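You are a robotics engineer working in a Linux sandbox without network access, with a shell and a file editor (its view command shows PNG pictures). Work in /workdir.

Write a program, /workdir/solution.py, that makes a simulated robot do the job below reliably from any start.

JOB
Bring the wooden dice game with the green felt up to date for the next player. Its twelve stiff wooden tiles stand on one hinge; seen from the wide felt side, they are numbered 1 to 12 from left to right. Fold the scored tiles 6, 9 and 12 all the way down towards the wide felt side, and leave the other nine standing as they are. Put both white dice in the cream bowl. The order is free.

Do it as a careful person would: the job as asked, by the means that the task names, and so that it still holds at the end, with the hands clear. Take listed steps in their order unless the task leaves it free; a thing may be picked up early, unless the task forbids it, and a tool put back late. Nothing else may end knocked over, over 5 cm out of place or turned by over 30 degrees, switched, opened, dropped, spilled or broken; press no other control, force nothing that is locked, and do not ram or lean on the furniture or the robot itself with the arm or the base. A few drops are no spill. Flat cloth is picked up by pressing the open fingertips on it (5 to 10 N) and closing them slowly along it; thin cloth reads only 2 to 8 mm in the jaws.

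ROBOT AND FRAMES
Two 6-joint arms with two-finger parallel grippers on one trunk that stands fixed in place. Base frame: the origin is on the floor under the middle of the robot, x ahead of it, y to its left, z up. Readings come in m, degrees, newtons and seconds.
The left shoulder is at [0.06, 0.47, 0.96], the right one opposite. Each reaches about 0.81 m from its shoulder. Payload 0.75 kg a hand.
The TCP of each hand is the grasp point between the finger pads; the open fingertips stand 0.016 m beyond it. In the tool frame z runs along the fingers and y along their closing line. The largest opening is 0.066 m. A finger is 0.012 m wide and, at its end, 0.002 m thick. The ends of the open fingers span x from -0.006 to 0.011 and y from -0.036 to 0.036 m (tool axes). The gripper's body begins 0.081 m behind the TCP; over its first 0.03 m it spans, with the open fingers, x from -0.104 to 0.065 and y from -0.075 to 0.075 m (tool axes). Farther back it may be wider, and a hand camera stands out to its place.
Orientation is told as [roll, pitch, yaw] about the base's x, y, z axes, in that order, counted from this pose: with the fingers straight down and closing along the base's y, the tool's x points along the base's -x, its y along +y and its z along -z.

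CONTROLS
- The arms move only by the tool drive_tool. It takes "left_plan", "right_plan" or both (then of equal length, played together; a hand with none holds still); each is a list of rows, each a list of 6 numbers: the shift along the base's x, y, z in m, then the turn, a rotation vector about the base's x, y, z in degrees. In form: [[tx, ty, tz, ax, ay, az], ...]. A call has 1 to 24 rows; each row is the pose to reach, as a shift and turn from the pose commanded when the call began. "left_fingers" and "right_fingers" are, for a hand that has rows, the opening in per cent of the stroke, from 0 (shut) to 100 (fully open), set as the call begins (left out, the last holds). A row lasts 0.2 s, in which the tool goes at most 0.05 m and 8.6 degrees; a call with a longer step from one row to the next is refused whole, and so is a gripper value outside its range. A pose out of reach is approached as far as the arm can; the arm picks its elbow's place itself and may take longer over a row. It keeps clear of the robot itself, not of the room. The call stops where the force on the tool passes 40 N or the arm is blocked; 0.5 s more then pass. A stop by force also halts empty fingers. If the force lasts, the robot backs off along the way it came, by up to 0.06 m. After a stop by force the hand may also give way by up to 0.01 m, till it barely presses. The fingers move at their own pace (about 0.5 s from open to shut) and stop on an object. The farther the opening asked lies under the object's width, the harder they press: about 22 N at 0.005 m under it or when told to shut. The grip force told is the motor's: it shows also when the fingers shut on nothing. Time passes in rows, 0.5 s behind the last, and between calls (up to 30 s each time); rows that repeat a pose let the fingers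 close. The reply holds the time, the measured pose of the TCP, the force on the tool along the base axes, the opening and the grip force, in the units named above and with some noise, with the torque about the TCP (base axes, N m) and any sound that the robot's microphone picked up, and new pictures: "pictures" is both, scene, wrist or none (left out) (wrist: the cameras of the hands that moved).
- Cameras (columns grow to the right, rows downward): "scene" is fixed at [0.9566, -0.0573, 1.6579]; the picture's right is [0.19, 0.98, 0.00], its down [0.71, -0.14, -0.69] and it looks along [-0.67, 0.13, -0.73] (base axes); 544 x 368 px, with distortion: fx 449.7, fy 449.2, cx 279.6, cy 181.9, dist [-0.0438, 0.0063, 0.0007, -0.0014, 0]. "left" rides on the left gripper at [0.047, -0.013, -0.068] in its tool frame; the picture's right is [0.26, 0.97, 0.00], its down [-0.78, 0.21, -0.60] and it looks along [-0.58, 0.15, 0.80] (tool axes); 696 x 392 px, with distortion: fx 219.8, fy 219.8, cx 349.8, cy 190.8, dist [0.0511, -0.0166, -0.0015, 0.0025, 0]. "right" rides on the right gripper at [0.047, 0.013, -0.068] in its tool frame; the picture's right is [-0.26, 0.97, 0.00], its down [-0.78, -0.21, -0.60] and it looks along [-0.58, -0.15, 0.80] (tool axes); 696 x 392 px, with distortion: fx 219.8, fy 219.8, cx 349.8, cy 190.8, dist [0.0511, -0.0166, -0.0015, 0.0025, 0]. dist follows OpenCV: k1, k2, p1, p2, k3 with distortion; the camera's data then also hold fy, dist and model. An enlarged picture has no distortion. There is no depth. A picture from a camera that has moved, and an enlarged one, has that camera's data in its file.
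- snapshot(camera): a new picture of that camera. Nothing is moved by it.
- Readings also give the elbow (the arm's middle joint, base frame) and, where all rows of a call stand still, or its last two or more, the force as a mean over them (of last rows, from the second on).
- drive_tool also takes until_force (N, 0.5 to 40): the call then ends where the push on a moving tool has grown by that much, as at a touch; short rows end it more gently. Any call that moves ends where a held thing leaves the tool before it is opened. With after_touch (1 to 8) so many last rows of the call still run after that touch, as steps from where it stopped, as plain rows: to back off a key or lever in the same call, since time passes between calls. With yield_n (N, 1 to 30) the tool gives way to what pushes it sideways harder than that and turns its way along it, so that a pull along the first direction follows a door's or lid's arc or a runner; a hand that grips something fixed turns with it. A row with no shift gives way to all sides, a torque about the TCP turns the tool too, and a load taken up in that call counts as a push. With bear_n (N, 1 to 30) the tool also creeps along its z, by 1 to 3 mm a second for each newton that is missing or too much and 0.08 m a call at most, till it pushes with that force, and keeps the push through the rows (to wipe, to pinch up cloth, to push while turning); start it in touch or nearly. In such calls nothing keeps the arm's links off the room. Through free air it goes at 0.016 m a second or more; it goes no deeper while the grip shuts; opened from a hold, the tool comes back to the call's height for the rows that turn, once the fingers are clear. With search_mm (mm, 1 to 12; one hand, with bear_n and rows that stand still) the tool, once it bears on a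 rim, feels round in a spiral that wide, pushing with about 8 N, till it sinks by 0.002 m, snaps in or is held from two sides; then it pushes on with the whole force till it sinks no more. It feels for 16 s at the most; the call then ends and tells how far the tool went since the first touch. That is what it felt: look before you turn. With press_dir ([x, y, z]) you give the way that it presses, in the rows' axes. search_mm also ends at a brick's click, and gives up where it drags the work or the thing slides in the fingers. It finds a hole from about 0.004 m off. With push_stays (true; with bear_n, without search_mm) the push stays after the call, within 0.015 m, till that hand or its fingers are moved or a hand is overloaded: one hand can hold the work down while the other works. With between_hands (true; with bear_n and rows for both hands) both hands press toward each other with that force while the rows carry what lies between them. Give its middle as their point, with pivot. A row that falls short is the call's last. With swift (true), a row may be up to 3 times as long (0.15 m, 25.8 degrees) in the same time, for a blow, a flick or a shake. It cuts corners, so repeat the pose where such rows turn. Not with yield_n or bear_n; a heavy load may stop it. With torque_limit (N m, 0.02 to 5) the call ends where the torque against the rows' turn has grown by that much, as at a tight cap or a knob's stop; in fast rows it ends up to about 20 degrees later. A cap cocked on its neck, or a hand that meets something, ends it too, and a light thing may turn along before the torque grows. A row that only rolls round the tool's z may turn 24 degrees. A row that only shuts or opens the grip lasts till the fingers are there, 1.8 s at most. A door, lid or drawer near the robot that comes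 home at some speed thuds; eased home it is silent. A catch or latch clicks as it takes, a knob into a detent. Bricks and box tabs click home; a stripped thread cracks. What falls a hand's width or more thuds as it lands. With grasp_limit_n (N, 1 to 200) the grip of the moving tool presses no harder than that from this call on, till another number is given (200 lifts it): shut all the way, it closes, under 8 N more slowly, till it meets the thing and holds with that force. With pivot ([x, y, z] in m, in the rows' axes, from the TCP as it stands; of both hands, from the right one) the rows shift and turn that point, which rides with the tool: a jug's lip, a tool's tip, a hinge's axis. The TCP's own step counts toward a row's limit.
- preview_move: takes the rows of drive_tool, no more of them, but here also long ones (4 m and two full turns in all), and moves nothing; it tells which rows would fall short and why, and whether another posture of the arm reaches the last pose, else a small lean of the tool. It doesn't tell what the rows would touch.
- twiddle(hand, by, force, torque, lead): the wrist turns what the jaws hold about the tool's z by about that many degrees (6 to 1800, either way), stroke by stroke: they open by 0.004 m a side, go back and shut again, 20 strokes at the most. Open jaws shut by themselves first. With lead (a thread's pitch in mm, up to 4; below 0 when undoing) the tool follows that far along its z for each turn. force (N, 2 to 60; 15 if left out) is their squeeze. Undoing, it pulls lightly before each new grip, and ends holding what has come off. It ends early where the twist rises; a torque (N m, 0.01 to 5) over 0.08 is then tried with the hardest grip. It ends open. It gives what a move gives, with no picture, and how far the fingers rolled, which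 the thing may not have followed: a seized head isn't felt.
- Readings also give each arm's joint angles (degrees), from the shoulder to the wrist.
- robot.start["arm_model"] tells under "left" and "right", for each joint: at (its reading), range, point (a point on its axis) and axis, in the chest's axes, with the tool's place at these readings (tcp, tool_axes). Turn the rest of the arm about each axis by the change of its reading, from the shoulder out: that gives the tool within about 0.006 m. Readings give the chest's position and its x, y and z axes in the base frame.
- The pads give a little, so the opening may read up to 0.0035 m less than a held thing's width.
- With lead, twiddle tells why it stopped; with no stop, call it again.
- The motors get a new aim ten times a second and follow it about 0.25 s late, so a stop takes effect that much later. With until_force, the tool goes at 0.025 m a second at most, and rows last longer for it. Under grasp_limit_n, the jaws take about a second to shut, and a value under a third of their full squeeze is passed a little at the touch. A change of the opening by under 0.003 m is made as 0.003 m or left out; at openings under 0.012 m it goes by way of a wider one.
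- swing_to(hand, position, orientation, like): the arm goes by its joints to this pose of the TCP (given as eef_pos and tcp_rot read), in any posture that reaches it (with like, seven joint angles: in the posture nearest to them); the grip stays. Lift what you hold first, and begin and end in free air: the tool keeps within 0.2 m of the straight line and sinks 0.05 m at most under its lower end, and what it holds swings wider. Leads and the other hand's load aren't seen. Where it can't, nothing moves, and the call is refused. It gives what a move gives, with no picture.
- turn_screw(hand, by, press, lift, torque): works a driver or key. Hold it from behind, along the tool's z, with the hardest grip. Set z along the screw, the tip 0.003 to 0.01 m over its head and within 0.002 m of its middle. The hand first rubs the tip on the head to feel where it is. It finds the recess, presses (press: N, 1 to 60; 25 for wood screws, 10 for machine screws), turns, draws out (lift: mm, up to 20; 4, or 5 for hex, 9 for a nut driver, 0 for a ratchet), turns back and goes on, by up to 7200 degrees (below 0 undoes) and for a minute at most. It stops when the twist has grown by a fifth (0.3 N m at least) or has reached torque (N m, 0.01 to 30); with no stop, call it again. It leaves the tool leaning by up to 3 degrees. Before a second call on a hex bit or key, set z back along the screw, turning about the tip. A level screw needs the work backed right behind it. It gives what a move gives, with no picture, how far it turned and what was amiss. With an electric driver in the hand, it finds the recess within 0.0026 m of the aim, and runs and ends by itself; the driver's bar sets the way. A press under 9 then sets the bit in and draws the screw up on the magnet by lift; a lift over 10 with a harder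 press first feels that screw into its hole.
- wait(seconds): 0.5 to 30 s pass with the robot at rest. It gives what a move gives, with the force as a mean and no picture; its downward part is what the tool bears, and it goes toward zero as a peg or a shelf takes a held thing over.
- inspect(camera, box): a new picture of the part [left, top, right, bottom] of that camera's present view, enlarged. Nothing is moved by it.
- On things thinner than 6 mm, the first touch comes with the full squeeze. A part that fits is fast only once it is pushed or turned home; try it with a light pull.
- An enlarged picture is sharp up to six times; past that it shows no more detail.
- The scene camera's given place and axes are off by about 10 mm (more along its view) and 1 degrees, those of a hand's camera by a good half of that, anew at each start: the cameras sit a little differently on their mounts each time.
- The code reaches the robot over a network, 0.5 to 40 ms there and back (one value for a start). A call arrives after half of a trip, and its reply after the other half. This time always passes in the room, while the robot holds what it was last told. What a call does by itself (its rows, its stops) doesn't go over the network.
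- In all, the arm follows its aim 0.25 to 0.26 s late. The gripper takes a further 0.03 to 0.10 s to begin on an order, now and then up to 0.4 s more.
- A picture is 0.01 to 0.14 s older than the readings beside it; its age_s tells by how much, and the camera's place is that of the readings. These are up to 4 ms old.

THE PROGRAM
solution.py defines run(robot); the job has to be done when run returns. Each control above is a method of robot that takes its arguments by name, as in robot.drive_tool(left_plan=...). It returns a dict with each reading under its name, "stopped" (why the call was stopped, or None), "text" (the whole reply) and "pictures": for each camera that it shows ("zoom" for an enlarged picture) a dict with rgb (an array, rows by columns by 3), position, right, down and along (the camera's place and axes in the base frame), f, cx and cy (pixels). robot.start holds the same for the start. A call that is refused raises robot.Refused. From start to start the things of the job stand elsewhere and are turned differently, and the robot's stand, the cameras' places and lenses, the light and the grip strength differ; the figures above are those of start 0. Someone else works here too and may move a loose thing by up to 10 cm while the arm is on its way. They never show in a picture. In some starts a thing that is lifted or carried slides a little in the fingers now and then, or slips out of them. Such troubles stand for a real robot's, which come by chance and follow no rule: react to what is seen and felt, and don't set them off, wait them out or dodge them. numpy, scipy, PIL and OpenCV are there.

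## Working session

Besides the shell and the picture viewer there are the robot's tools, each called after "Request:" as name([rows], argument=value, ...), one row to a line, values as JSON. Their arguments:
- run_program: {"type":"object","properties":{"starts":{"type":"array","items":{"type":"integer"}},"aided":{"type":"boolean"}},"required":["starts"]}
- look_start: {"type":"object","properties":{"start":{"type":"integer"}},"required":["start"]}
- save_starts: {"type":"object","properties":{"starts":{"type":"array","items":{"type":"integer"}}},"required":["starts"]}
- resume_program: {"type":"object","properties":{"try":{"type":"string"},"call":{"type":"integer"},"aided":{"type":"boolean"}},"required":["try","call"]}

Start 0 reads:
t: 0.0
left_eef_pos: [0.3001, 0.4704, 1.1641]
left_tcp_rot: [-0.1, 0.4, 0.0]
left_contact_force: [-0.3, -1.1, -0.3]
left_torque: [0.02, 0.05, 0.0]
left_opening: 0.066
left_grip_force: 0.2
left_joint angles: [-0.1, -18.9, 0.0, 89.3, 0.1, 110.1, -0.2]
left_elbow: [0.0189, 0.4701, 1.2631]
right_eef_pos: [0.2823, -0.2141, 1.1684]
right_tcp_rot: [-0.5, 0.4, 0.0]
right_contact_force: [-0.1, -0.6, -0.5]
right_torque: [0.05, 0.01, 0.01]
right_opening: 0.066
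right_grip_force: 0.1
right_joint angles: [49.0, 0.4, 0.0, 68.4, 0.0, 111.8, 48.9]
right_elbow: [0.1, -0.4241, 1.2599]
chest position: [0.0001, 0.0, 0.9601]
chest axes: [[1.0, 0.0, 0.0], [0.0, 1.0, 0.0], [0.0, 0.0, 1.0]]
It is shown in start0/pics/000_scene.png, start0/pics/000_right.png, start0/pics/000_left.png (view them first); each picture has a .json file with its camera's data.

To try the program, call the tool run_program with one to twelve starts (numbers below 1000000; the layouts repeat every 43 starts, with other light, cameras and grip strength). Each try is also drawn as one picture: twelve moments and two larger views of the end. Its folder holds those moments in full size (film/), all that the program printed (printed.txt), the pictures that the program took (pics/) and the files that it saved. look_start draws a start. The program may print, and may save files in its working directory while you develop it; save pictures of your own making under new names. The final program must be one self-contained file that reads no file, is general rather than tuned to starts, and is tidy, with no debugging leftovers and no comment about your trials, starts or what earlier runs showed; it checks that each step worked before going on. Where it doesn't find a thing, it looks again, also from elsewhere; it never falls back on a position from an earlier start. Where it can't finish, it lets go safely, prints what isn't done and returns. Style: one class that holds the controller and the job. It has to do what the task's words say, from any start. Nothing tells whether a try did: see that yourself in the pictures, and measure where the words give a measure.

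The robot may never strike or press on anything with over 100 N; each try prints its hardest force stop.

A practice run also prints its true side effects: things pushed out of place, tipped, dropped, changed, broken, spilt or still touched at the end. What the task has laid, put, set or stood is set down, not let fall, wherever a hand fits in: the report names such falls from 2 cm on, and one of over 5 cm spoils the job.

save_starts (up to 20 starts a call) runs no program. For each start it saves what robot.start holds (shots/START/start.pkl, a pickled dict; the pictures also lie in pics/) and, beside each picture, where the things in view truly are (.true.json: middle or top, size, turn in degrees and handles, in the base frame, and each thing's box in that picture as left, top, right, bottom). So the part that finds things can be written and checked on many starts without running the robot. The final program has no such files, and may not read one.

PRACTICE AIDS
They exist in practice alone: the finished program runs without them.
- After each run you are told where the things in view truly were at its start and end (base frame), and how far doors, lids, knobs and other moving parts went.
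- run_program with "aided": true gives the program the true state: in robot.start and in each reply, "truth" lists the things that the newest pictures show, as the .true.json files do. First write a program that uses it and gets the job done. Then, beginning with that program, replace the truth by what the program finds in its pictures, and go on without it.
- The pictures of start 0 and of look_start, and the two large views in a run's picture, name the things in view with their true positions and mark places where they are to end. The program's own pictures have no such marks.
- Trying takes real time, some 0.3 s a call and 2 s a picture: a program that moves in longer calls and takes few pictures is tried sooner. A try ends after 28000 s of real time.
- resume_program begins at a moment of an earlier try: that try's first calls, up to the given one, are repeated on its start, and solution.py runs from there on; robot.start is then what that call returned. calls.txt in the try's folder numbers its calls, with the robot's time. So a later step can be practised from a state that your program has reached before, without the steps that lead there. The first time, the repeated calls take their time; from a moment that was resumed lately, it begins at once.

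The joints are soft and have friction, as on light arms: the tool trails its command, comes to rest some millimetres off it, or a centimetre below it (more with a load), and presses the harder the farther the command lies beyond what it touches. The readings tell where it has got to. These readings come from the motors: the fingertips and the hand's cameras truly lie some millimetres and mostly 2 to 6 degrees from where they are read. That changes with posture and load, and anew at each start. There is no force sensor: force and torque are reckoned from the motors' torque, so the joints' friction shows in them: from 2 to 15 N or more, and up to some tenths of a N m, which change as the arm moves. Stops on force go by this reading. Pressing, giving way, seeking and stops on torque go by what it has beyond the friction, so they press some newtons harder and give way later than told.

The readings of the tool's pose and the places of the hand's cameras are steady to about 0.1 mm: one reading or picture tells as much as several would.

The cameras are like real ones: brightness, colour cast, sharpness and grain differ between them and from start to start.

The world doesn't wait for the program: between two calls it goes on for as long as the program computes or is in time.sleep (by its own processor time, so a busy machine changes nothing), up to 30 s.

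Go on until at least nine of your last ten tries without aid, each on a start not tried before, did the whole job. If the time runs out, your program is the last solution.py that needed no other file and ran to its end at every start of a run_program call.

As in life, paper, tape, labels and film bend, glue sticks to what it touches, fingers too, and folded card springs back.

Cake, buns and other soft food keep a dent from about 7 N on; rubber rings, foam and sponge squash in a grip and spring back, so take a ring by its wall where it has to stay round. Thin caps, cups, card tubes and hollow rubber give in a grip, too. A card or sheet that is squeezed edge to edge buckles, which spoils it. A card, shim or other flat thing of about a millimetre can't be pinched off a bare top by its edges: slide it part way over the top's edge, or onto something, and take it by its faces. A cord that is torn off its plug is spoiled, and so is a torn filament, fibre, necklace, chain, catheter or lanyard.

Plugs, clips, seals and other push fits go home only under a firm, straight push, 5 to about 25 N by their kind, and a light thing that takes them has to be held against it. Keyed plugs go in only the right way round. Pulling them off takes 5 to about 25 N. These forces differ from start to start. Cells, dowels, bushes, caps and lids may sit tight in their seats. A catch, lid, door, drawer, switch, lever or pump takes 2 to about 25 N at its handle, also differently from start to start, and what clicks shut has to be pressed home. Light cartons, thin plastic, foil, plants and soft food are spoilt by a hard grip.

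```bash
cd /workdir; ls -laR . | head -50; cat start0/pics/*.json; nproc; free -g; python3 -c "import cv2, scipy, numpy; print(cv2.__version__, scipy.__version__, numpy.__version__)"; python3 --version
```

```text
.:
total 16
drwxr-xr-x  4 agent agent 4096 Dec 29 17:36 .
drwxr-xr-x 22 root  root  4096 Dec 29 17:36 ..
drwxr-xr-x  2 agent agent 4096 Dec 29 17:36 pics
drwxr-xr-x  3 agent agent 4096 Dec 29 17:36 start0

./pics:
total 8
drwxr-xr-x 2 agent agent 4096 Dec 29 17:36 .
drwxr-xr-x 4 agent agent 4096 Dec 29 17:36 ..

./start0:
total 12
drwxr-xr-x 3 agent agent 4096 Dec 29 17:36 .
drwxr-xr-x 4 agent agent 4096 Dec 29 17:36 ..
drwxr-xr-x 2 agent agent 4096 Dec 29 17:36 pics

./start0/pics:
total 1088
drwxr-xr-x 2 agent agent   4096 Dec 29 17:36 .
drwxr-xr-x 3 agent agent   4096 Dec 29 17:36 ..
-rw-r--r-- 1 agent agent    278 Jan  1  1970 000_left.json
-rw-r--r-- 1 agent agent 356575 Jan  1  1970 000_left.png
-rw-r--r-- 1 agent agent    279 Jan  1  1970 000_right.json
-rw-r--r-- 1 agent agent 392802 Jan  1  1970 000_right.png
-rw-r--r-- 1 agent agent    276 Jan  1  1970 000_scene.json
-rw-r--r-- 1 agent agent 336507 Jan  1  1970 000_scene.png
{"position": [0.2536, 0.4574, 1.2321], "right": [-0.2564, 0.9665, -0.0006], "down": [0.7797, 0.2071, 0.5909], "along": [0.5712, 0.1511, -0.8068], "f": 219.8, "cx": 349.8, "cy": 190.8, "fy": 219.8, "dist": [0.0511, -0.0166, -0.0015, 0.0025, 0], "model": "radial", "age_s": 0.028}{"position": [0.2353, -0.2008, 1.2363], "right": [0.2547, 0.9669, -0.0104], "down": [0.7798, -0.199, 0.5936], "along": [0.5719, -0.1594, -0.8047], "f": 219.8, "cx": 349.8, "cy": 190.8, "fy": 219.8, "dist": [0.0511, -0.0166, -0.0015, 0.0025, 0], "model": "radial", "age_s": 0.021}{"position": [0.9566, -0.0573, 1.6579], "right": [0.1886, 0.9821, 0.0], "down":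 [0.7142, -0.1372, -0.6864], "along": [-0.674, 0.1295, -0.7273], "f": 449.7, "cx": 279.6, "cy": 181.9, "fy": 449.2, "dist": [-0.0438, 0.0063, 0.0007, -0.0014, 0], "model": "radial", "age_s": 0.015}2
               total        used        free      shared  buff/cache   available
Mem:               3           0           3           0           0           3
Swap:              0           0           0
4.12.0 1.16.1 2.3.5
Python 3.13.15
```

View /workdir/start0/pics/000_scene.png

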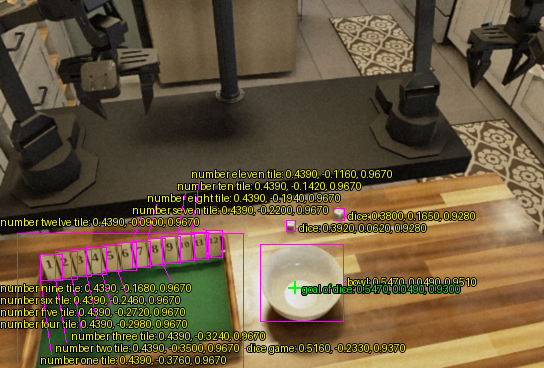

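View /workdir/start0/pics/000_right.png

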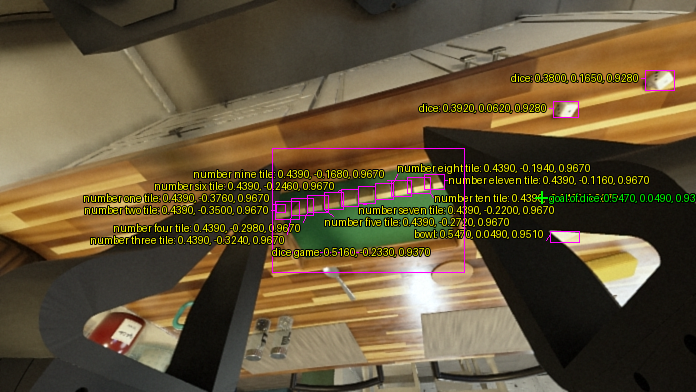

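View /workdir/start0/pics/000_left.png

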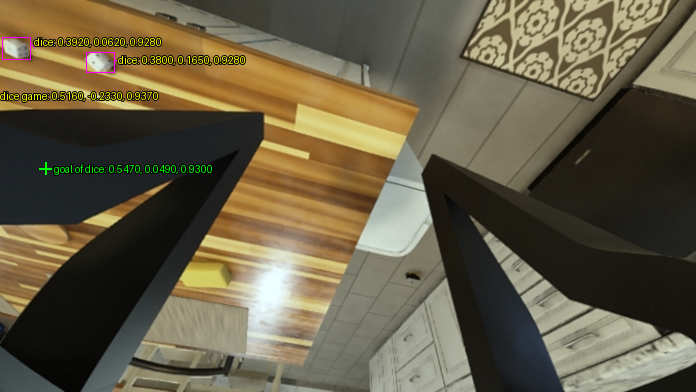

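Request:
save_starts(starts=[0,1,2,3,4,5,6,7,8,9,10,11,12,13,14,15,16,17,18,19])

```text
shots/0: start.pkl, pics/000_scene.true.json, pics/000_right.true.json, pics/000_left.true.json
shots/1: start.pkl, pics/000_scene.true.json, pics/000_right.true.json, pics/000_left.true.json
shots/2: start.pkl, pics/000_scene.true.json, pics/000_right.true.json, pics/000_left.true.json
shots/3: start.pkl, pics/000_scene.true.json, pics/000_right.true.json, pics/000_left.true.json
shots/4: start.pkl, pics/000_scene.true.json, pics/000_right.true.json, pics/000_left.true.json
shots/5: start.pkl, pics/000_scene.true.json, pics/000_right.true.json, pics/000_left.true.json
shots/6: start.pkl, pics/000_scene.true.json, pics/000_right.true.json, pics/000_left.true.json
shots/7: start.pkl, pics/000_scene.true.json, pics/000_right.true.json, pics/000_left.true.json
shots/8: start.pkl, pics/000_scene.true.json, pics/000_right.true.json, pics/000_left.true.json
shots/9: start.pkl, pics/000_scene.true.json, pics/000_right.true.json, pics/000_left.true.json
shots/10: start.pkl, pics/000_scene.true.json, pics/000_right.true.json, pics/000_left.true.json
shots/11: start.pkl, pics/000_scene.true.json, pics/000_right.true.json, pics/000_left.true.json
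shots/12: start.pkl, pics/000_scene.true.json, pics/000_right.true.json, pics/000_left.true.json
shots/13: start.pkl, pics/000_scene.true.json, pics/000_right.true.json, pics/000_left.true.json
shots/14: start.pkl, pics/000_scene.true.json, pics/000_right.true.json, pics/000_left.true.json
shots/15: start.pkl, pics/000_scene.true.json, pics/000_right.true.json, pics/000_left.true.json
shots/16: start.pkl, pics/000_scene.true.json, pics/000_right.true.json, pics/000_left.true.json
shots/17: start.pkl, pics/000_scene.true.json, pics/000_right.true.json, pics/000_left.true.json
shots/18: start.pkl, pics/000_scene.true.json, pics/000_right.true.json, pics/000_left.true.json
shots/19: start.pkl, pics/000_scene.true.json, pics/000_right.true.json, pics/000_left.true.json
```

```bash
cd /workdir; ls -R shots/0; cat shots/0/pics/000_scene.true.json; python3 -c "
import pickle
d=pickle.load(open('shots/0/start.pkl','rb'))
for k,v in d.items():
    if k=='pictures':
        for c,p in v.items(): print(c,{a:(b.shape if a=='rgb' else b) for a,b in p.items()})
    else: print(k,':',v)
"
```

```text
shots/0:
pics
start.pkl

shots/0/pics:
000_left.json
000_left.png
000_left.true.json
000_right.json
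000_right.png
000_right.true.json
000_scene.json
000_scene.png
000_scene.true.json
{"time_s": 0.0, "things": [{"name": "number twelve tile", "centre": [0.439, -0.09, 0.967], "handles": [[0.432, -0.09, 0.986]], "moves": "turns", "axis": [0.0, 1.0, 0.0], "pivot": [0.446, -0.09, 0.948], "now": -0.0, "shut_open": [0.0, 120.0], "box": [206, 230, 222, 257]}, {"name": "number nine tile", "centre": [0.439, -0.168, 0.967], "handles": [[0.432, -0.168, 0.986]], "moves": "turns", "axis": [0.0, 1.0, 0.0], "pivot": [0.446, -0.168, 0.948], "now": -0.0, "shut_open": [0.0, 120.0], "box": [162, 236, 180, 263]}, {"name": "number six tile", "centre": [0.439, -0.246, 0.967], "handles": [[0.432, -0.246, 0.986]], "moves": "turns", "axis": [0.0, 1.0, 0.0], "pivot": [0.446, -0.246, 0.948], "now": -0.0, "shut_open": [0.0, 120.0], "box": [117, 242, 136, 270]}, {"name": "dice", "centre": [0.392, 0.062, 0.928], "size": [0.016, 0.016, 0.016], "yaw": -105.0, "tilt": 0, "foot_top_z": [0.92, 0.936], "box": [286, 220, 295, 231]}, {"name": "bowl", "centre": [0.547, 0.049, 0.951], "size": [0.14, 0.136, 0.061], "yaw": -76.0, "tilt": 0, "foot_top_z": [0.92, 0.981], "box": [260, 244, 343, 321]}, {"name": "dice", "centre": [0.38, 0.165, 0.928], "size": [0.016, 0.016, 0.016], "yaw": -136.0, "tilt": 0, "foot_top_z": [0.92, 0.936], "box": [333, 208, 344, 220]}, {"name": "number seven tile", "centre": [0.439, -0.22, 0.967], "handles": [[0.432, -0.22, 0.986]], "moves": "turns", "axis": [0.0, 1.0, 0.0], "pivot": [0.446, -0.22, 0.948], "now": -0.0, "shut_open": [0.0, 120.0], "box": [132, 241, 150, 267]}, {"name": "number eight tile", "centre": [0.439, -0.194, 0.967], "handles": [[0.432, -0.194, 0.986]], "moves": "turns", "axis": [0.0, 1.0, 0.0], "pivot": [0.446, -0.194, 0.948], "now": -0.0, "shut_open": [0.0, 120.0],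 "box": [147, 238, 165, 265]}, {"name": "number five tile", "centre": [0.439, -0.272, 0.967], "handles": [[0.432, -0.272, 0.986]], "moves": "turns", "axis": [0.0, 1.0, 0.0], "pivot": [0.446, -0.272, 0.948], "now": -0.0, "shut_open": [0.0, 120.0], "box": [101, 245, 121, 271]}, {"name": "number ten tile", "centre": [0.439, -0.142, 0.967], "handles": [[0.432, -0.142, 0.986]], "moves": "turns", "axis": [0.0, 1.0, 0.0], "pivot": [0.446, -0.142, 0.948], "now": -0.0, "shut_open": [0.0, 120.0], "box": [177, 234, 194, 261]}, {"name": "number four tile", "centre": [0.439, -0.298, 0.967], "handles": [[0.432, -0.298, 0.986]], "moves": "turns", "axis": [0.0, 1.0, 0.0], "pivot": [0.446, -0.298, 0.948], "now": -0.0, "shut_open": [0.0, 120.0], "box": [86, 247, 106, 274]}, {"name": "number eleven tile", "centre": [0.439, -0.116, 0.967], "handles": [[0.432, -0.116, 0.986]], "moves": "turns", "axis": [0.0, 1.0, 0.0], "pivot": [0.446, -0.116, 0.948], "now": -0.0, "shut_open": [0.0, 120.0], "box": [191, 232, 208, 259]}, {"name": "number three tile", "centre": [0.439, -0.324, 0.967], "handles": [[0.432, -0.324, 0.986]], "moves": "turns", "axis": [0.0, 1.0, 0.0], "pivot": [0.446, -0.324, 0.948], "now": -0.0, "shut_open": [0.0, 120.0], "box": [71, 249, 91, 276]}, {"name": "number two tile", "centre": [0.439, -0.35, 0.967], "handles": [[0.432, -0.35, 0.986]], "moves": "turns", "axis": [0.0, 1.0, 0.0], "pivot": [0.446, -0.35, 0.948], "now": -0.0, "shut_open": [0.0, 120.0], "box": [55, 251, 77, 279]}, {"name": "number one tile", "centre": [0.439, -0.376, 0.967], "handles": [[0.432, -0.376, 0.986]], "moves": "turns", "axis": [0.0, 1.0, 0.0], "pivot": [0.446, -0.376, 0.948], "now": -0.0, "shut_open": [0.0, 120.0], "box": [40, 254, 62, 280]}, {"name": "dice game", "centre": [0.516, -0.233, 0.937], "size":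 [0.34, 0.22, 0.035], "yaw": 90.0, "tilt": 0, "foot_top_z": [0.92, 0.955], "box": [17, 233, 243, 376]}]}stopped : None
text : t: 0.0
left_eef_pos: [0.3001, 0.4704, 1.1641]
left_tcp_rot: [-0.1, 0.4, 0.0]
left_contact_force: [-0.3, -1.1, -0.3]
left_torque: [0.02, 0.05, 0.0]
left_opening: 0.066
left_grip_force: 0.2
left_joint angles: [-0.1, -18.9, 0.0, 89.3, 0.1, 110.1, -0.2]
left_elbow: [0.0189, 0.4701, 1.2631]
right_eef_pos: [0.2823, -0.2141, 1.1684]
right_tcp_rot: [-0.5, 0.4, 0.0]
right_contact_force: [-0.1, -0.6, -0.5]
right_torque: [0.05, 0.01, 0.01]
right_opening: 0.066
right_grip_force: 0.1
right_joint angles: [49.0, 0.4, 0.0, 68.4, 0.0, 111.8, 48.9]
right_elbow: [0.1, -0.4241, 1.2599]
chest position: [0.0001, 0.0, 0.9601]
chest axes: [[1.0, 0.0, 0.0], [0.0, 1.0, 0.0], [0.0, 0.0, 1.0]]
t : 0.0
left_eef_pos : [0.3001, 0.4704, 1.1641]
left_tcp_rot : [-0.1, 0.4, 0.0]
left_contact_force : [-0.3, -1.1, -0.3]
left_torque : [0.02, 0.05, 0.0]
left_opening : 0.066
left_grip_force : 0.2
left_joint angles : [-0.1, -18.9, 0.0, 89.3, 0.1, 110.1, -0.2]
left_elbow : [0.0189, 0.4701, 1.2631]
right_eef_pos : [0.2823, -0.2141, 1.1684]
right_tcp_rot : [-0.5, 0.4, 0.0]
right_contact_force : [-0.1, -0.6, -0.5]
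right_torque : [0.05, 0.01, 0.01]
right_opening : 0.066
right_grip_force : 0.1
right_joint angles : [49.0, 0.4, 0.0, 68.4, 0.0, 111.8, 48.9]
right_elbow : [0.1, -0.4241, 1.2599]
chest position : [0.0001, 0.0, 0.9601]
chest axes : [[1.0, 0.0, 0.0], [0.0, 1.0, 0.0], [0.0, 0.0, 1.0]]
scene {'position': array([ 0.9566, -0.0573,  1.6579]), 'right': array([0.1886, 0.9821, 0.    ]), 'down': array([ 0.7142, -0.1372, -0.6864]), 'along': array([-0.674 ,  0.1295, -0.7273]), 'f': 449.7, 'cx': 279.6, 'cy': 181.9, 'fy': 449.2, 'dist': array([-0.0438,  0.0063,  0.0007, -0.0014,  0.    ]), 'model': 'radial', 'age_s': 0.015, 'rgb': (368, 544, 3)}
right {'position': array([ 0.2353, -0.2008,  1.2363]), 'right': array([ 0.2547,  0.9669, -0.0104]), 'down': array([ 0.7798, -0.199 ,  0.5936]), 'along': array([ 0.5719, -0.1594, -0.8047]), 'f': 219.8, 'cx': 349.8, 'cy': 190.8, 'fy': 219.8, 'dist': array([ 0.0511, -0.0166, -0.0015,  0.0025,  0.    ]), 'model': 'radial', 'age_s': 0.021, 'rgb': (392, 696, 3)}
left {'position': array([0.2536, 0.4574, 1.2321]), 'right': array([-2.564e-01,  9.665e-01, -6.000e-04]), 'down': array([0.7797, 0.2071, 0.5909]), 'along': array([ 0.5712,  0.1511, -0.8068]), 'f': 219.8, 'cx': 349.8, 'cy': 190.8, 'fy': 219.8, 'dist': array([ 0.0511, -0.0166, -0.0015,  0.0025,  0.    ]), 'model': 'radial', 'age_s': 0.028, 'rgb': (392, 696, 3)}
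arm_model : {'left': {'at': [-0.13, -18.91, 0.0, 89.3, 0.09, 110.05, -0.15], 'range': [[-175.0, 175.0], [-104.0, 70.0], [0.0, 0.0], [2.0, 178.0], [-175.0, 175.0], [-105.0, 126.0], [-175.0, 175.0]], 'point': [[0.06, 0.47, -0.0481], [0.06, 0.47, 0.0], [0.06, 0.47, 0.0], [0.0191, 0.4699, 0.3031], [0.2075, 0.4703, 0.3702], [0.3017, 0.4705, 0.4038], [0.3009, 0.4704, 0.2991]], 'axis': [[0.0, 0.0, -1.0], [-0.0022, 1.0, 0.0], [0.0, 0.0, 0.0], [-0.0022, 1.0, 0.0], [-0.942, -0.0021, -0.3357], [-0.0017, 1.0, -0.0014], [0.0077, 0.0015, 1.0]], 'slides': [False, False, False, False, False, False, False], 'tcp': [0.3002, 0.4702, 0.2041], 'tool_axes': [[-1.0, 0.0002, 0.0069], [0.0002, 1.0, -0.0015], [-0.0069, -0.0015, -1.0]]}, 'right': {'at': [48.98, 0.38, 0.0, 68.4, 0.02, 111.85, 48.9], 'range': [[-175.0, 175.0], [-104.0, 70.0], [0.0, 0.0], [2.0, 178.0], [-175.0, 175.0], [-105.0, 126.0], [-175.0, 175.0]], 'point': [[0.06, -0.47, -0.048], [0.06, -0.47, 0.0], [0.06, -0.47, 0.0], [0.1004, -0.4236, 0.2996], [0.2228, -0.2829, 0.372], [0.2839, -0.2126, 0.4082], [0.2832, -0.2134, 0.3035]], 'axis': [[0.0, 0.0, 1.0], [-0.7545, 0.6563, 0.0], [0.0, 0.0, 0.0], [-0.7545, 0.6563, 0.0], [0.6118, 0.7033, 0.362], [-0.7545, 0.6563, 0.0002], [-0.0074, -0.0081, -0.9999]], 'slides': [False, False, False, False, False, False, False], 'tcp': [0.2825, -0.2142, 0.2085], 'tool_axes': [[-1.0, -0.0007, 0.0066], [-0.0007, 1.0, -0.0081], [-0.0066, -0.0081, -0.9999]]}}
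```

Request:
save_starts(starts=[20,21,22,23,24,25,26,27,28,29])

```text
shots/20: start.pkl, pics/000_scene.true.json, pics/000_right.true.json, pics/000_left.true.json
shots/21: start.pkl, pics/000_scene.true.json, pics/000_right.true.json, pics/000_left.true.json
shots/22: start.pkl, pics/000_scene.true.json, pics/000_right.true.json, pics/000_left.true.json
shots/23: start.pkl, pics/000_scene.true.json, pics/000_right.true.json, pics/000_left.true.json
shots/24: start.pkl, pics/000_scene.true.json, pics/000_right.true.json, pics/000_left.true.json
shots/25: start.pkl, pics/000_scene.true.json, pics/000_right.true.json, pics/000_left.true.json
shots/26: start.pkl, pics/000_scene.true.json, pics/000_right.true.json, pics/000_left.true.json
shots/27: start.pkl, pics/000_scene.true.json, pics/000_right.true.json, pics/000_left.true.json
shots/28: start.pkl, pics/000_scene.true.json, pics/000_right.true.json, pics/000_left.true.json
shots/29: start.pkl, pics/000_scene.true.json, pics/000_right.true.json, pics/000_left.true.json
```

```bash
cd /workdir; cat > summ.py <<'E'
import json,pickle,glob,numpy as np,sys
for s in range(30):
    d=pickle.load(open(f'shots/{s}/start.pkl','rb'))
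    th={}
    dice=[]
    for c in ['scene','right','left']:
        for t in json.load(open(f'shots/{s}/pics/000_{c}.true.json'))['things']:
            if t['name']=='dice':
                if t['centre'] not in [x['centre'] for x in dice]: dice.append(t)
            else: th[t['name']]=t
    g=th.get('dice game'); b=th.get('bowl')
    t1=th.get('number one tile'); t12=th.get('number twelve tile')
    print(s,'game',g['centre'],g['size'],g['yaw'],'bowl',b['centre'],b['size'],'dice',[(x['centre'],x['size'][0],x['yaw']) for x in dice])
    print('    t1',t1 and (t1['centre'],t1['pivot'],t1['now'],t1['shut_open']),'t12',t12 and t12['centre'],[k for k in th if 'tile' not in k and k not in('bowl','dice game')],'L',d['left_eef_pos'],'R',d['right_eef_pos'],'cam',d['pictures']['scene']['position'], d['chest position'], [t['now'] for k,t in th.items() if 'tile' in k and abs(t['now'])>0.5])
E
python3 summ.py
python3 - <<'E'
import pickle,numpy as np,cv2
for k in range(3):
    ims=[]
    for s in range(k*12,min(30,k*12+12)):
        im=pickle.load(open(f'/workdir/shots/{s}/start.pkl','rb'))['pictures']['scene']['rgb'][:,:,::-1].copy()
        print(s,im.shape)
        im=cv2.resize(im,(544,368))
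        cv2.putText(im,str(s),(5,25),0,0.9,(0,0,255),2)
        ims.append(im)
    while len(ims)<12: ims.append(ims[0]*0)
    cv2.imwrite(f'/workdir/m_scene{k}.png',np.vstack([np.hstack(ims[i*3:i*3+3]) for i in range(4)]))
E
```

```text
0 game [0.516, -0.233, 0.937] [0.34, 0.22, 0.035] 90.0 bowl [0.547, 0.049, 0.951] [0.14, 0.136, 0.061] dice [([0.392, 0.062, 0.928], 0.016, -105.0), ([0.38, 0.165, 0.928], 0.016, -136.0)]
    t1 ([0.439, -0.376, 0.967], [0.446, -0.376, 0.948], -0.0, [0.0, 120.0]) t12 [0.439, -0.09, 0.967] [] L [0.3001, 0.4704, 1.1641] R [0.2823, -0.2141, 1.1684] cam [ 0.9566 -0.0573  1.6579] [0.0001, 0.0, 0.9601] []
1 game [0.5, -0.376, 0.937] [0.34, 0.22, 0.035] 90.0 bowl [0.473, -0.038, 0.951] [0.14, 0.136, 0.061] dice [([0.34, -0.194, 0.928], 0.016, -157.0), ([0.32, 0.046, 0.928], 0.016, -120.0)]
    t1 ([0.423, -0.519, 0.967], [0.43, -0.519, 0.948], -0.0, [0.0, 120.0]) t12 [0.423, -0.233, 0.967] [] L [0.3007, 0.4704, 1.1648] R [0.2874, -0.3043, 1.1687] cam [0.855  0.4074 1.7232] [-0.0001, -0.0001, 0.96] []
2 game [0.564, -0.283, 0.937] [0.34, 0.22, 0.035] 90.0 bowl [0.584, -0.003, 0.951] [0.14, 0.136, 0.061] dice [([0.386, 0.036, 0.928], 0.016, -167.0), ([0.542, 0.175, 0.928], 0.016, 165.0)]
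    t1 ([0.487, -0.426, 0.967], [0.494, -0.426, 0.948], -0.0, [0.0, 120.0]) t12 [0.487, -0.14, 0.967] [] L [0.3003, 0.4702, 1.1648] R [0.2687, -0.2313, 1.1686] cam [1.2002 0.1275 1.5124] [0.0, -0.0, 0.96] []
3 game [0.55, -0.421, 0.937] [0.34, 0.22, 0.035] 90.0 bowl [0.532, -0.032, 0.951] [0.14, 0.136, 0.061] dice [([0.375, -0.097, 0.928], 0.016, 59.0), ([0.396, 0.021, 0.928], 0.016, -22.0)]
    t1 ([0.473, -0.564, 0.967], [0.48, -0.564, 0.948], -0.0, [0.0, 120.0]) t12 [0.473, -0.278, 0.967] [] L [0.301, 0.4701, 1.1964] R [0.2433, -0.3412, 1.199] cam [ 1.1732 -0.1343  1.5595] [-0.0, -0.0, 0.96] []
4 game [0.471, -0.183, 0.937] [0.34, 0.22, 0.035] 90.0 bowl [0.498, 0.167, 0.951] [0.14, 0.136, 0.061] dice [([0.321, 0.045, 0.928], 0.016, 99.0), ([0.401, 0.328, 0.928], 0.016, 68.0)]
    t1 ([0.394, -0.326, 0.967], [0.401, -0.326, 0.948], -0.0, [0.0, 120.0]) t12 [0.394, -0.04, 0.967] [] L [0.2696, 0.1079, 1.1676] R [0.2585, -0.1318, 1.1675] cam [0.9326 0.4035 1.5248] [-0.0001, -0.0001, 0.9599] []
5 game [0.55, -0.26, 0.937] [0.34, 0.22, 0.035] 90.0 bowl [0.583, 0.172, 0.951] [0.14, 0.136, 0.061] dice [([0.429, 0.042, 0.928], 0.016, 168.0), ([0.374, 0.167, 0.928], 0.016, 46.0)]
    t1 ([0.473, -0.403, 0.967], [0.48, -0.403, 0.948], -0.0, [0.0, 120.0]) t12 [0.473, -0.117, 0.967] [] L [0.3005, 0.4699, 1.1667] R [0.2957, -0.1961, 1.1684] cam [0.8297 0.3436 1.7723] [-0.0001, 0.0001, 0.96] []
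6 game [0.607, -0.233, 0.937] [0.34, 0.22, 0.035] 90.0 bowl [0.61, 0.13, 0.951] [0.14, 0.136, 0.061] dice [([0.47, 0.088, 0.928], 0.016, 118.0), ([0.498, 0.212, 0.928], 0.016, -58.0)]
    t1 ([0.53, -0.376, 0.967], [0.537, -0.376, 0.948], -0.0, [0.0, 120.0]) t12 [0.53, -0.09, 0.967] [] L [0.301, 0.4703, 1.1666] R [0.2859, -0.2093, 1.1688] cam [0.9404 0.3773 1.7199] [0.0001, 0.0, 0.9601] []
7 game [0.417, -0.183, 0.937] [0.34, 0.22, 0.035] 90.0 bowl [0.437, 0.097, 0.951] [0.14, 0.136, 0.061] dice [([0.311, 0.106, 0.928], 0.016, 94.0), ([0.298, 0.289, 0.928], 0.016, -142.0)]
    t1 ([0.34, -0.326, 0.967], [0.347, -0.326, 0.948], -0.0, [0.0, 120.0]) t12 [0.34, -0.04, 0.967] [] L [0.3, 0.47, 1.166] R [0.3014, -0.1871, 1.168] cam [-0.0867 -0.2527  1.6803] [0.0001, 0.0001, 0.96] []
8 game [0.457, -0.233, 0.937] [0.34, 0.22, 0.035] 90.0 bowl [0.45, 0.053, 0.951] [0.14, 0.136, 0.061] dice [([0.304, 0.068, 0.928], 0.016, 5.0), ([0.419, 0.232, 0.928], 0.016, 100.0)]
    t1 ([0.38, -0.376, 0.967], [0.387, -0.376, 0.948], -0.0, [0.0, 120.0]) t12 [0.38, -0.09, 0.967] [] L [0.3002, 0.47, 1.1636] R [0.2738, -0.2248, 1.1687] cam [ 0.9726 -0.1774  1.5244] [0.0, 0.0001, 0.96] []
9 game [0.547, -0.283, 0.937] [0.34, 0.22, 0.035] 90.0 bowl [0.566, 0.069, 0.951] [0.14, 0.136, 0.061] dice [([0.318, -0.039, 0.928], 0.016, 155.0), ([0.34, 0.228, 0.928], 0.016, 6.0)]
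    t1 ([0.47, -0.426, 0.967], [0.477, -0.426, 0.948], -0.0, [0.0, 120.0]) t12 [0.47, -0.14, 0.967] [] L [0.3008, 0.4699, 1.1924] R [0.3035, -0.2879, 1.1962] cam [0.879  0.5453 1.6155] [0.0001, 0.0, 0.9598] []
10 game [0.5, -0.386, 0.937] [0.34, 0.22, 0.035] 90.0 bowl [0.415, -0.047, 0.951] [0.14, 0.136, 0.061] dice [([0.312, -0.241, 0.928], 0.016, -19.0), ([0.422, 0.065, 0.928], 0.016, 138.0)]
    t1 ([0.423, -0.529, 0.967], [0.43, -0.529, 0.948], -0.0, [0.0, 120.0]) t12 [0.423, -0.243, 0.967] [] L [0.3006, 0.4702, 1.1879] R [0.2493, -0.3365, 1.19] cam [0.7034 0.6176 1.6765] [-0.0002, 0.0001, 0.9601] []
11 game [0.6, -0.223, 0.937] [0.34, 0.22, 0.035] 90.0 bowl [0.62, 0.192, 0.951] [0.14, 0.136, 0.061] dice [([0.513, 0.066, 0.928], 0.016, -27.0), ([0.467, 0.05, 0.928], 0.016, 147.0)]
    t1 ([0.523, -0.366, 0.967], [0.53, -0.366, 0.948], -0.0, [0.0, 120.0]) t12 [0.523, -0.08, 0.967] [] L [0.3004, 0.4704, 1.1632] R [0.2857, -0.2097, 1.1682] cam [0.9565 0.1942 1.749 ] [0.0002, -0.0, 0.96] []
12 game [0.55, -0.384, 0.937] [0.34, 0.22, 0.035] 90.0 bowl [0.542, 0.055, 0.951] [0.14, 0.136, 0.061] dice [([0.341, -0.159, 0.928], 0.016, 42.0), ([0.377, -0.123, 0.928], 0.016, -151.0)]
    t1 ([0.473, -0.527, 0.967], [0.48, -0.527, 0.948], -0.0, [0.0, 120.0]) t12 [0.473, -0.241, 0.967] [] L [0.3007, 0.4704, 1.1938] R [0.2869, -0.3052, 1.1969] cam [ 1.071  -0.2634  1.5972] [-0.0, 0.0001, 0.9602] []
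13 game [0.5, -0.357, 0.937] [0.34, 0.22, 0.035] 90.0 bowl [0.574, 0.03, 0.951] [0.14, 0.136, 0.061] dice [([0.291, -0.245, 0.928], 0.016, -63.0), ([0.291, 0.135, 0.928], 0.016, 21.0)]
    t1 ([0.423, -0.5, 0.967], [0.43, -0.5, 0.948], -0.0, [0.0, 120.0]) t12 [0.423, -0.214, 0.967] [] L [0.3001, 0.47, 1.1653] R [0.3149, -0.368, 1.1693] cam [0.6637 0.6329 1.6838] [0.0, 0.0002, 0.96] []
14 game [0.55, -0.208, 0.937] [0.34, 0.22, 0.035] 90.0 bowl [0.566, 0.182, 0.951] [0.14, 0.136, 0.061] dice [([0.378, -0.092, 0.928], 0.016, 91.0), ([0.358, 0.073, 0.928], 0.016, 132.0)]
    t1 ([0.473, -0.351, 0.967], [0.48, -0.351, 0.948], -0.0, [0.0, 120.0]) t12 [0.473, -0.065, 0.967] [] L [0.2772, 0.0871, 1.1672] R [0.2966, -0.1934, 1.1682] cam [ 0.9083 -0.2561  1.5369] [-0.0, -0.0, 0.96] []
15 game [0.513, -0.233, 0.937] [0.34, 0.22, 0.035] 90.0 bowl [0.557, 0.021, 0.951] [0.14, 0.136, 0.061] dice [([0.369, 0.064, 0.928], 0.016, 92.0), ([0.434, 0.243, 0.928], 0.016, -3.0)]
    t1 None t12 [0.436, -0.09, 0.967] [] L [0.3004, 0.4706, 1.1669] R [0.3063, -0.1789, 1.1679] cam [-0.1499 -0.308   1.5272] [0.0002, 0.0001, 0.9599] []
16 game [0.55, -0.234, 0.937] [0.34, 0.22, 0.035] 90.0 bowl [0.577, 0.074, 0.951] [0.14, 0.136, 0.061] dice [([0.403, 0.07, 0.928], 0.016, 171.0), ([0.376, 0.035, 0.928], 0.016, 73.0)]
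    t1 ([0.473, -0.377, 0.967], [0.48, -0.377, 0.948], -0.0, [0.0, 120.0]) t12 [0.473, -0.091, 0.967] [] L [0.3002, 0.4703, 1.1665] R [0.2872, -0.2076, 1.1684] cam [0.9006 0.3252 1.7155] [-0.0002, -0.0001, 0.9599] []
17 game [0.517, -0.033, 0.937] [0.34, 0.22, 0.035] 90.0 bowl [0.583, 0.25, 0.951] [0.14, 0.136, 0.061] dice [([0.407, 0.236, 0.928], 0.016, 45.0), ([0.382, 0.296, 0.928], 0.016, 103.0)]
    t1 ([0.44, -0.176, 0.967], [0.447, -0.176, 0.948], -0.0, [0.0, 120.0]) t12 [0.44, 0.11, 0.967] [] L [0.2762, 0.2209, 1.168] R [0.3006, -0.4704, 1.1583] cam [ 0.1991 -0.1504  1.9139] [-0.0001, -0.0002, 0.9601] []
18 game [0.55, -0.292, 0.937] [0.34, 0.22, 0.035] 90.0 bowl [0.545, -0.014, 0.951] [0.14, 0.136, 0.061] dice [([0.4, 0.037, 0.928], 0.016, -36.0), ([0.515, 0.112, 0.928], 0.016, -160.0)]
    t1 ([0.473, -0.435, 0.967], [0.48, -0.435, 0.948], -0.0, [0.0, 120.0]) t12 [0.473, -0.149, 0.967] [] L [0.3005, 0.4696, 1.1659] R [0.2755, -0.2227, 1.1688] cam [0.8347 0.5302 1.6941] [0.0, 0.0001, 0.9599] []
19 game [0.428, -0.283, 0.937] [0.34, 0.22, 0.035] 90.0 bowl [0.448, 0.067, 0.951] [0.14, 0.136, 0.061] dice [([0.291, -0.17, 0.928], 0.016, -153.0), ([0.295, 0.131, 0.928], 0.016, 155.0)]
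    t1 ([0.351, -0.426, 0.967], [0.358, -0.426, 0.948], -0.0, [0.0, 120.0]) t12 [0.351, -0.14, 0.967] [] L [0.3001, 0.4698, 1.1642] R [0.2984, -0.294, 1.1685] cam [0.9223 0.332  1.6149] [-0.0001, -0.0001, 0.9598] []
20 game [0.557, -0.233, 0.937] [0.34, 0.22, 0.035] 90.0 bowl [0.601, 0.047, 0.951] [0.14, 0.136, 0.061] dice [([0.314, -0.005, 0.928], 0.016, 61.0), ([0.295, 0.142, 0.928], 0.016, -114.0)]
    t1 ([0.48, -0.376, 0.967], [0.487, -0.376, 0.948], -0.0, [0.0, 120.0]) t12 [0.48, -0.09, 0.967] [] L [0.3001, 0.4706, 1.1661] R [0.2765, -0.222, 1.1684] cam [0.8757 0.5114 1.6347] [0.0, 0.0001, 0.9599] []
21 game [0.55, -0.37, 0.937] [0.34, 0.22, 0.035] 90.0 bowl [0.531, 0.068, 0.951] [0.14, 0.136, 0.061] dice [([0.355, -0.05, 0.928], 0.016, 14.0), ([0.393, -0.037, 0.928], 0.016, -150.0)]
    t1 ([0.473, -0.513, 0.967], [0.48, -0.513, 0.948], -0.0, [0.0, 120.0]) t12 [0.473, -0.227, 0.967] [] L [0.3, 0.4696, 1.1661] R [0.2741, -0.3787, 1.1697] cam [0.8385 0.3238 1.8101] [0.0001, -0.0002, 0.96] []
22 game [0.55, -0.277, 0.937] [0.34, 0.22, 0.035] 90.0 bowl [0.581, 0.047, 0.951] [0.14, 0.136, 0.061] dice [([0.367, -0.105, 0.928], 0.016, 42.0), ([0.513, 0.147, 0.928], 0.016, 60.0)]
    t1 ([0.473, -0.42, 0.967], [0.48, -0.42, 0.948], -0.0, [0.0, 120.0]) t12 [0.473, -0.134, 0.967] [] L [0.3006, 0.4704, 1.1635] R [0.2809, -0.2156, 1.1689] cam [ 0.7779 -0.4674  1.6211] [0.0001, 0.0001, 0.9599] []
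23 game [0.583, -0.233, 0.937] [0.34, 0.22, 0.035] 90.0 bowl [0.619, 0.123, 0.951] [0.14, 0.136, 0.061] dice [([0.503, -0.029, 0.928], 0.016, 19.0), ([0.507, 0.217, 0.928], 0.016, -130.0)]
    t1 ([0.506, -0.376, 0.967], [0.513, -0.376, 0.948], -0.0, [0.0, 120.0]) t12 [0.506, -0.09, 0.967] [] L [0.3004, 0.47, 1.1628] R [0.2551, -0.1383, 1.1679] cam [0.9592 0.6578 1.5021] [-0.0002, -0.0, 0.96] []
24 game [0.533, -0.283, 0.937] [0.34, 0.22, 0.035] 90.0 bowl [0.525, 0.125, 0.951] [0.14, 0.136, 0.061] dice [([0.412, -0.026, 0.928], 0.016, -43.0), ([0.37, -0.011, 0.928], 0.016, 26.0)]
    t1 ([0.456, -0.426, 0.967], [0.463, -0.426, 0.948], -0.0, [0.0, 120.0]) t12 [0.456, -0.14, 0.967] [] L [0.3003, 0.4703, 1.1881] R [0.3119, -0.2793, 1.191] cam [0.5669 0.6464 1.7056] [0.0, -0.0001, 0.96] []
25 game [0.585, -0.233, 0.937] [0.34, 0.22, 0.035] 90.0 bowl [0.53, 0.18, 0.951] [0.14, 0.136, 0.061] dice [([0.425, -0.118, 0.928], 0.016, -156.0), ([0.458, 0.051, 0.928], 0.016, 21.0)]
    t1 ([0.508, -0.376, 0.967], [0.515, -0.376, 0.948], -0.0, [0.0, 120.0]) t12 [0.508, -0.09, 0.967] [] L [0.3006, 0.4705, 1.1673] R [0.2889, -0.2058, 1.1685] cam [1.0885 0.1597 1.5787] [0.0001, -0.0001, 0.96] []
26 game [0.5, -0.384, 0.937] [0.34, 0.22, 0.035] 90.0 bowl [0.573, -0.116, 0.951] [0.14, 0.136, 0.061] dice [([0.318, -0.06, 0.928], 0.016, 105.0), ([0.47, 0.094, 0.928], 0.016, 148.0)]
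    t1 ([0.423, -0.527, 0.967], [0.43, -0.527, 0.948], -0.0, [0.0, 120.0]) t12 [0.423, -0.241, 0.967] [] L [0.3001, 0.4705, 1.166] R [0.2762, -0.315, 1.1692] cam [ 0.8253 -0.6323  1.5094] [0.0001, 0.0002, 0.96] []
27 game [0.539, -0.233, 0.937] [0.34, 0.22, 0.035] 90.0 bowl [0.595, 0.125, 0.951] [0.14, 0.136, 0.061] dice [([0.318, 0.032, 0.928], 0.016, 106.0), ([0.398, 0.07, 0.928], 0.016, 100.0)]
    t1 ([0.462, -0.376, 0.967], [0.469, -0.376, 0.948], -0.0, [0.0, 120.0]) t12 [0.462, -0.09, 0.967] [] L [0.3008, 0.47, 1.1868] R [0.2773, -0.221, 1.1909] cam [0.8934 0.0928 1.7594] [-0.0, 0.0001, 0.96] []
28 game [0.489, -0.233, 0.937] [0.34, 0.22, 0.035] 90.0 bowl [0.484, 0.129, 0.951] [0.14, 0.136, 0.061] dice [([0.408, -0.018, 0.928], 0.016, 78.0), ([0.364, 0.078, 0.928], 0.016, 0.0)]
    t1 ([0.412, -0.376, 0.967], [0.419, -0.376, 0.948], -0.0, [0.0, 120.0]) t12 [0.412, -0.09, 0.967] [] L [0.3008, 0.4699, 1.1641] R [0.2959, -0.1943, 1.1682] cam [ 0.9749 -0.0716  1.6027] [-0.0, 0.0001, 0.96] []
29 game [0.45, -0.283, 0.937] [0.34, 0.22, 0.035] 90.0 bowl [0.455, 0.018, 0.951] [0.14, 0.136, 0.061] dice [([0.327, -0.059, 0.928], 0.016, -160.0), ([0.33, 0.026, 0.928], 0.016, 113.0)]
    t1 ([0.373, -0.426, 0.967], [0.38, -0.426, 0.948], -0.0, [0.0, 120.0]) t12 [0.373, -0.14, 0.967] [] L [0.3004, 0.4702, 1.1656] R [0.3042, -0.3749, 1.1696] cam [ 0.7294 -0.5353  1.5747] [0.0002, -0.0, 0.96] []
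0 (368, 544, 3)
1 (368, 544, 3)
2 (368, 544, 3)
3 (368, 544, 3)
4 (368, 544, 3)
5 (368, 544, 3)
6 (368, 544, 3)
7 (368, 544, 3)
8 (368, 544, 3)
9 (368, 544, 3)
10 (368, 544, 3)
11 (368, 544, 3)
12 (368, 544, 3)
13 (368, 544, 3)
14 (368, 544, 3)
15 (368, 544, 3)
16 (368, 544, 3)
17 (368, 544, 3)
18 (368, 544, 3)
19 (368, 544, 3)
20 (368, 544, 3)
21 (368, 544, 3)
22 (368, 544, 3)
23 (368, 544, 3)
24 (368, 544, 3)
25 (368, 544, 3)
26 (368, 544, 3)
27 (368, 544, 3)
28 (368, 544, 3)
29 (368, 544, 3)
```

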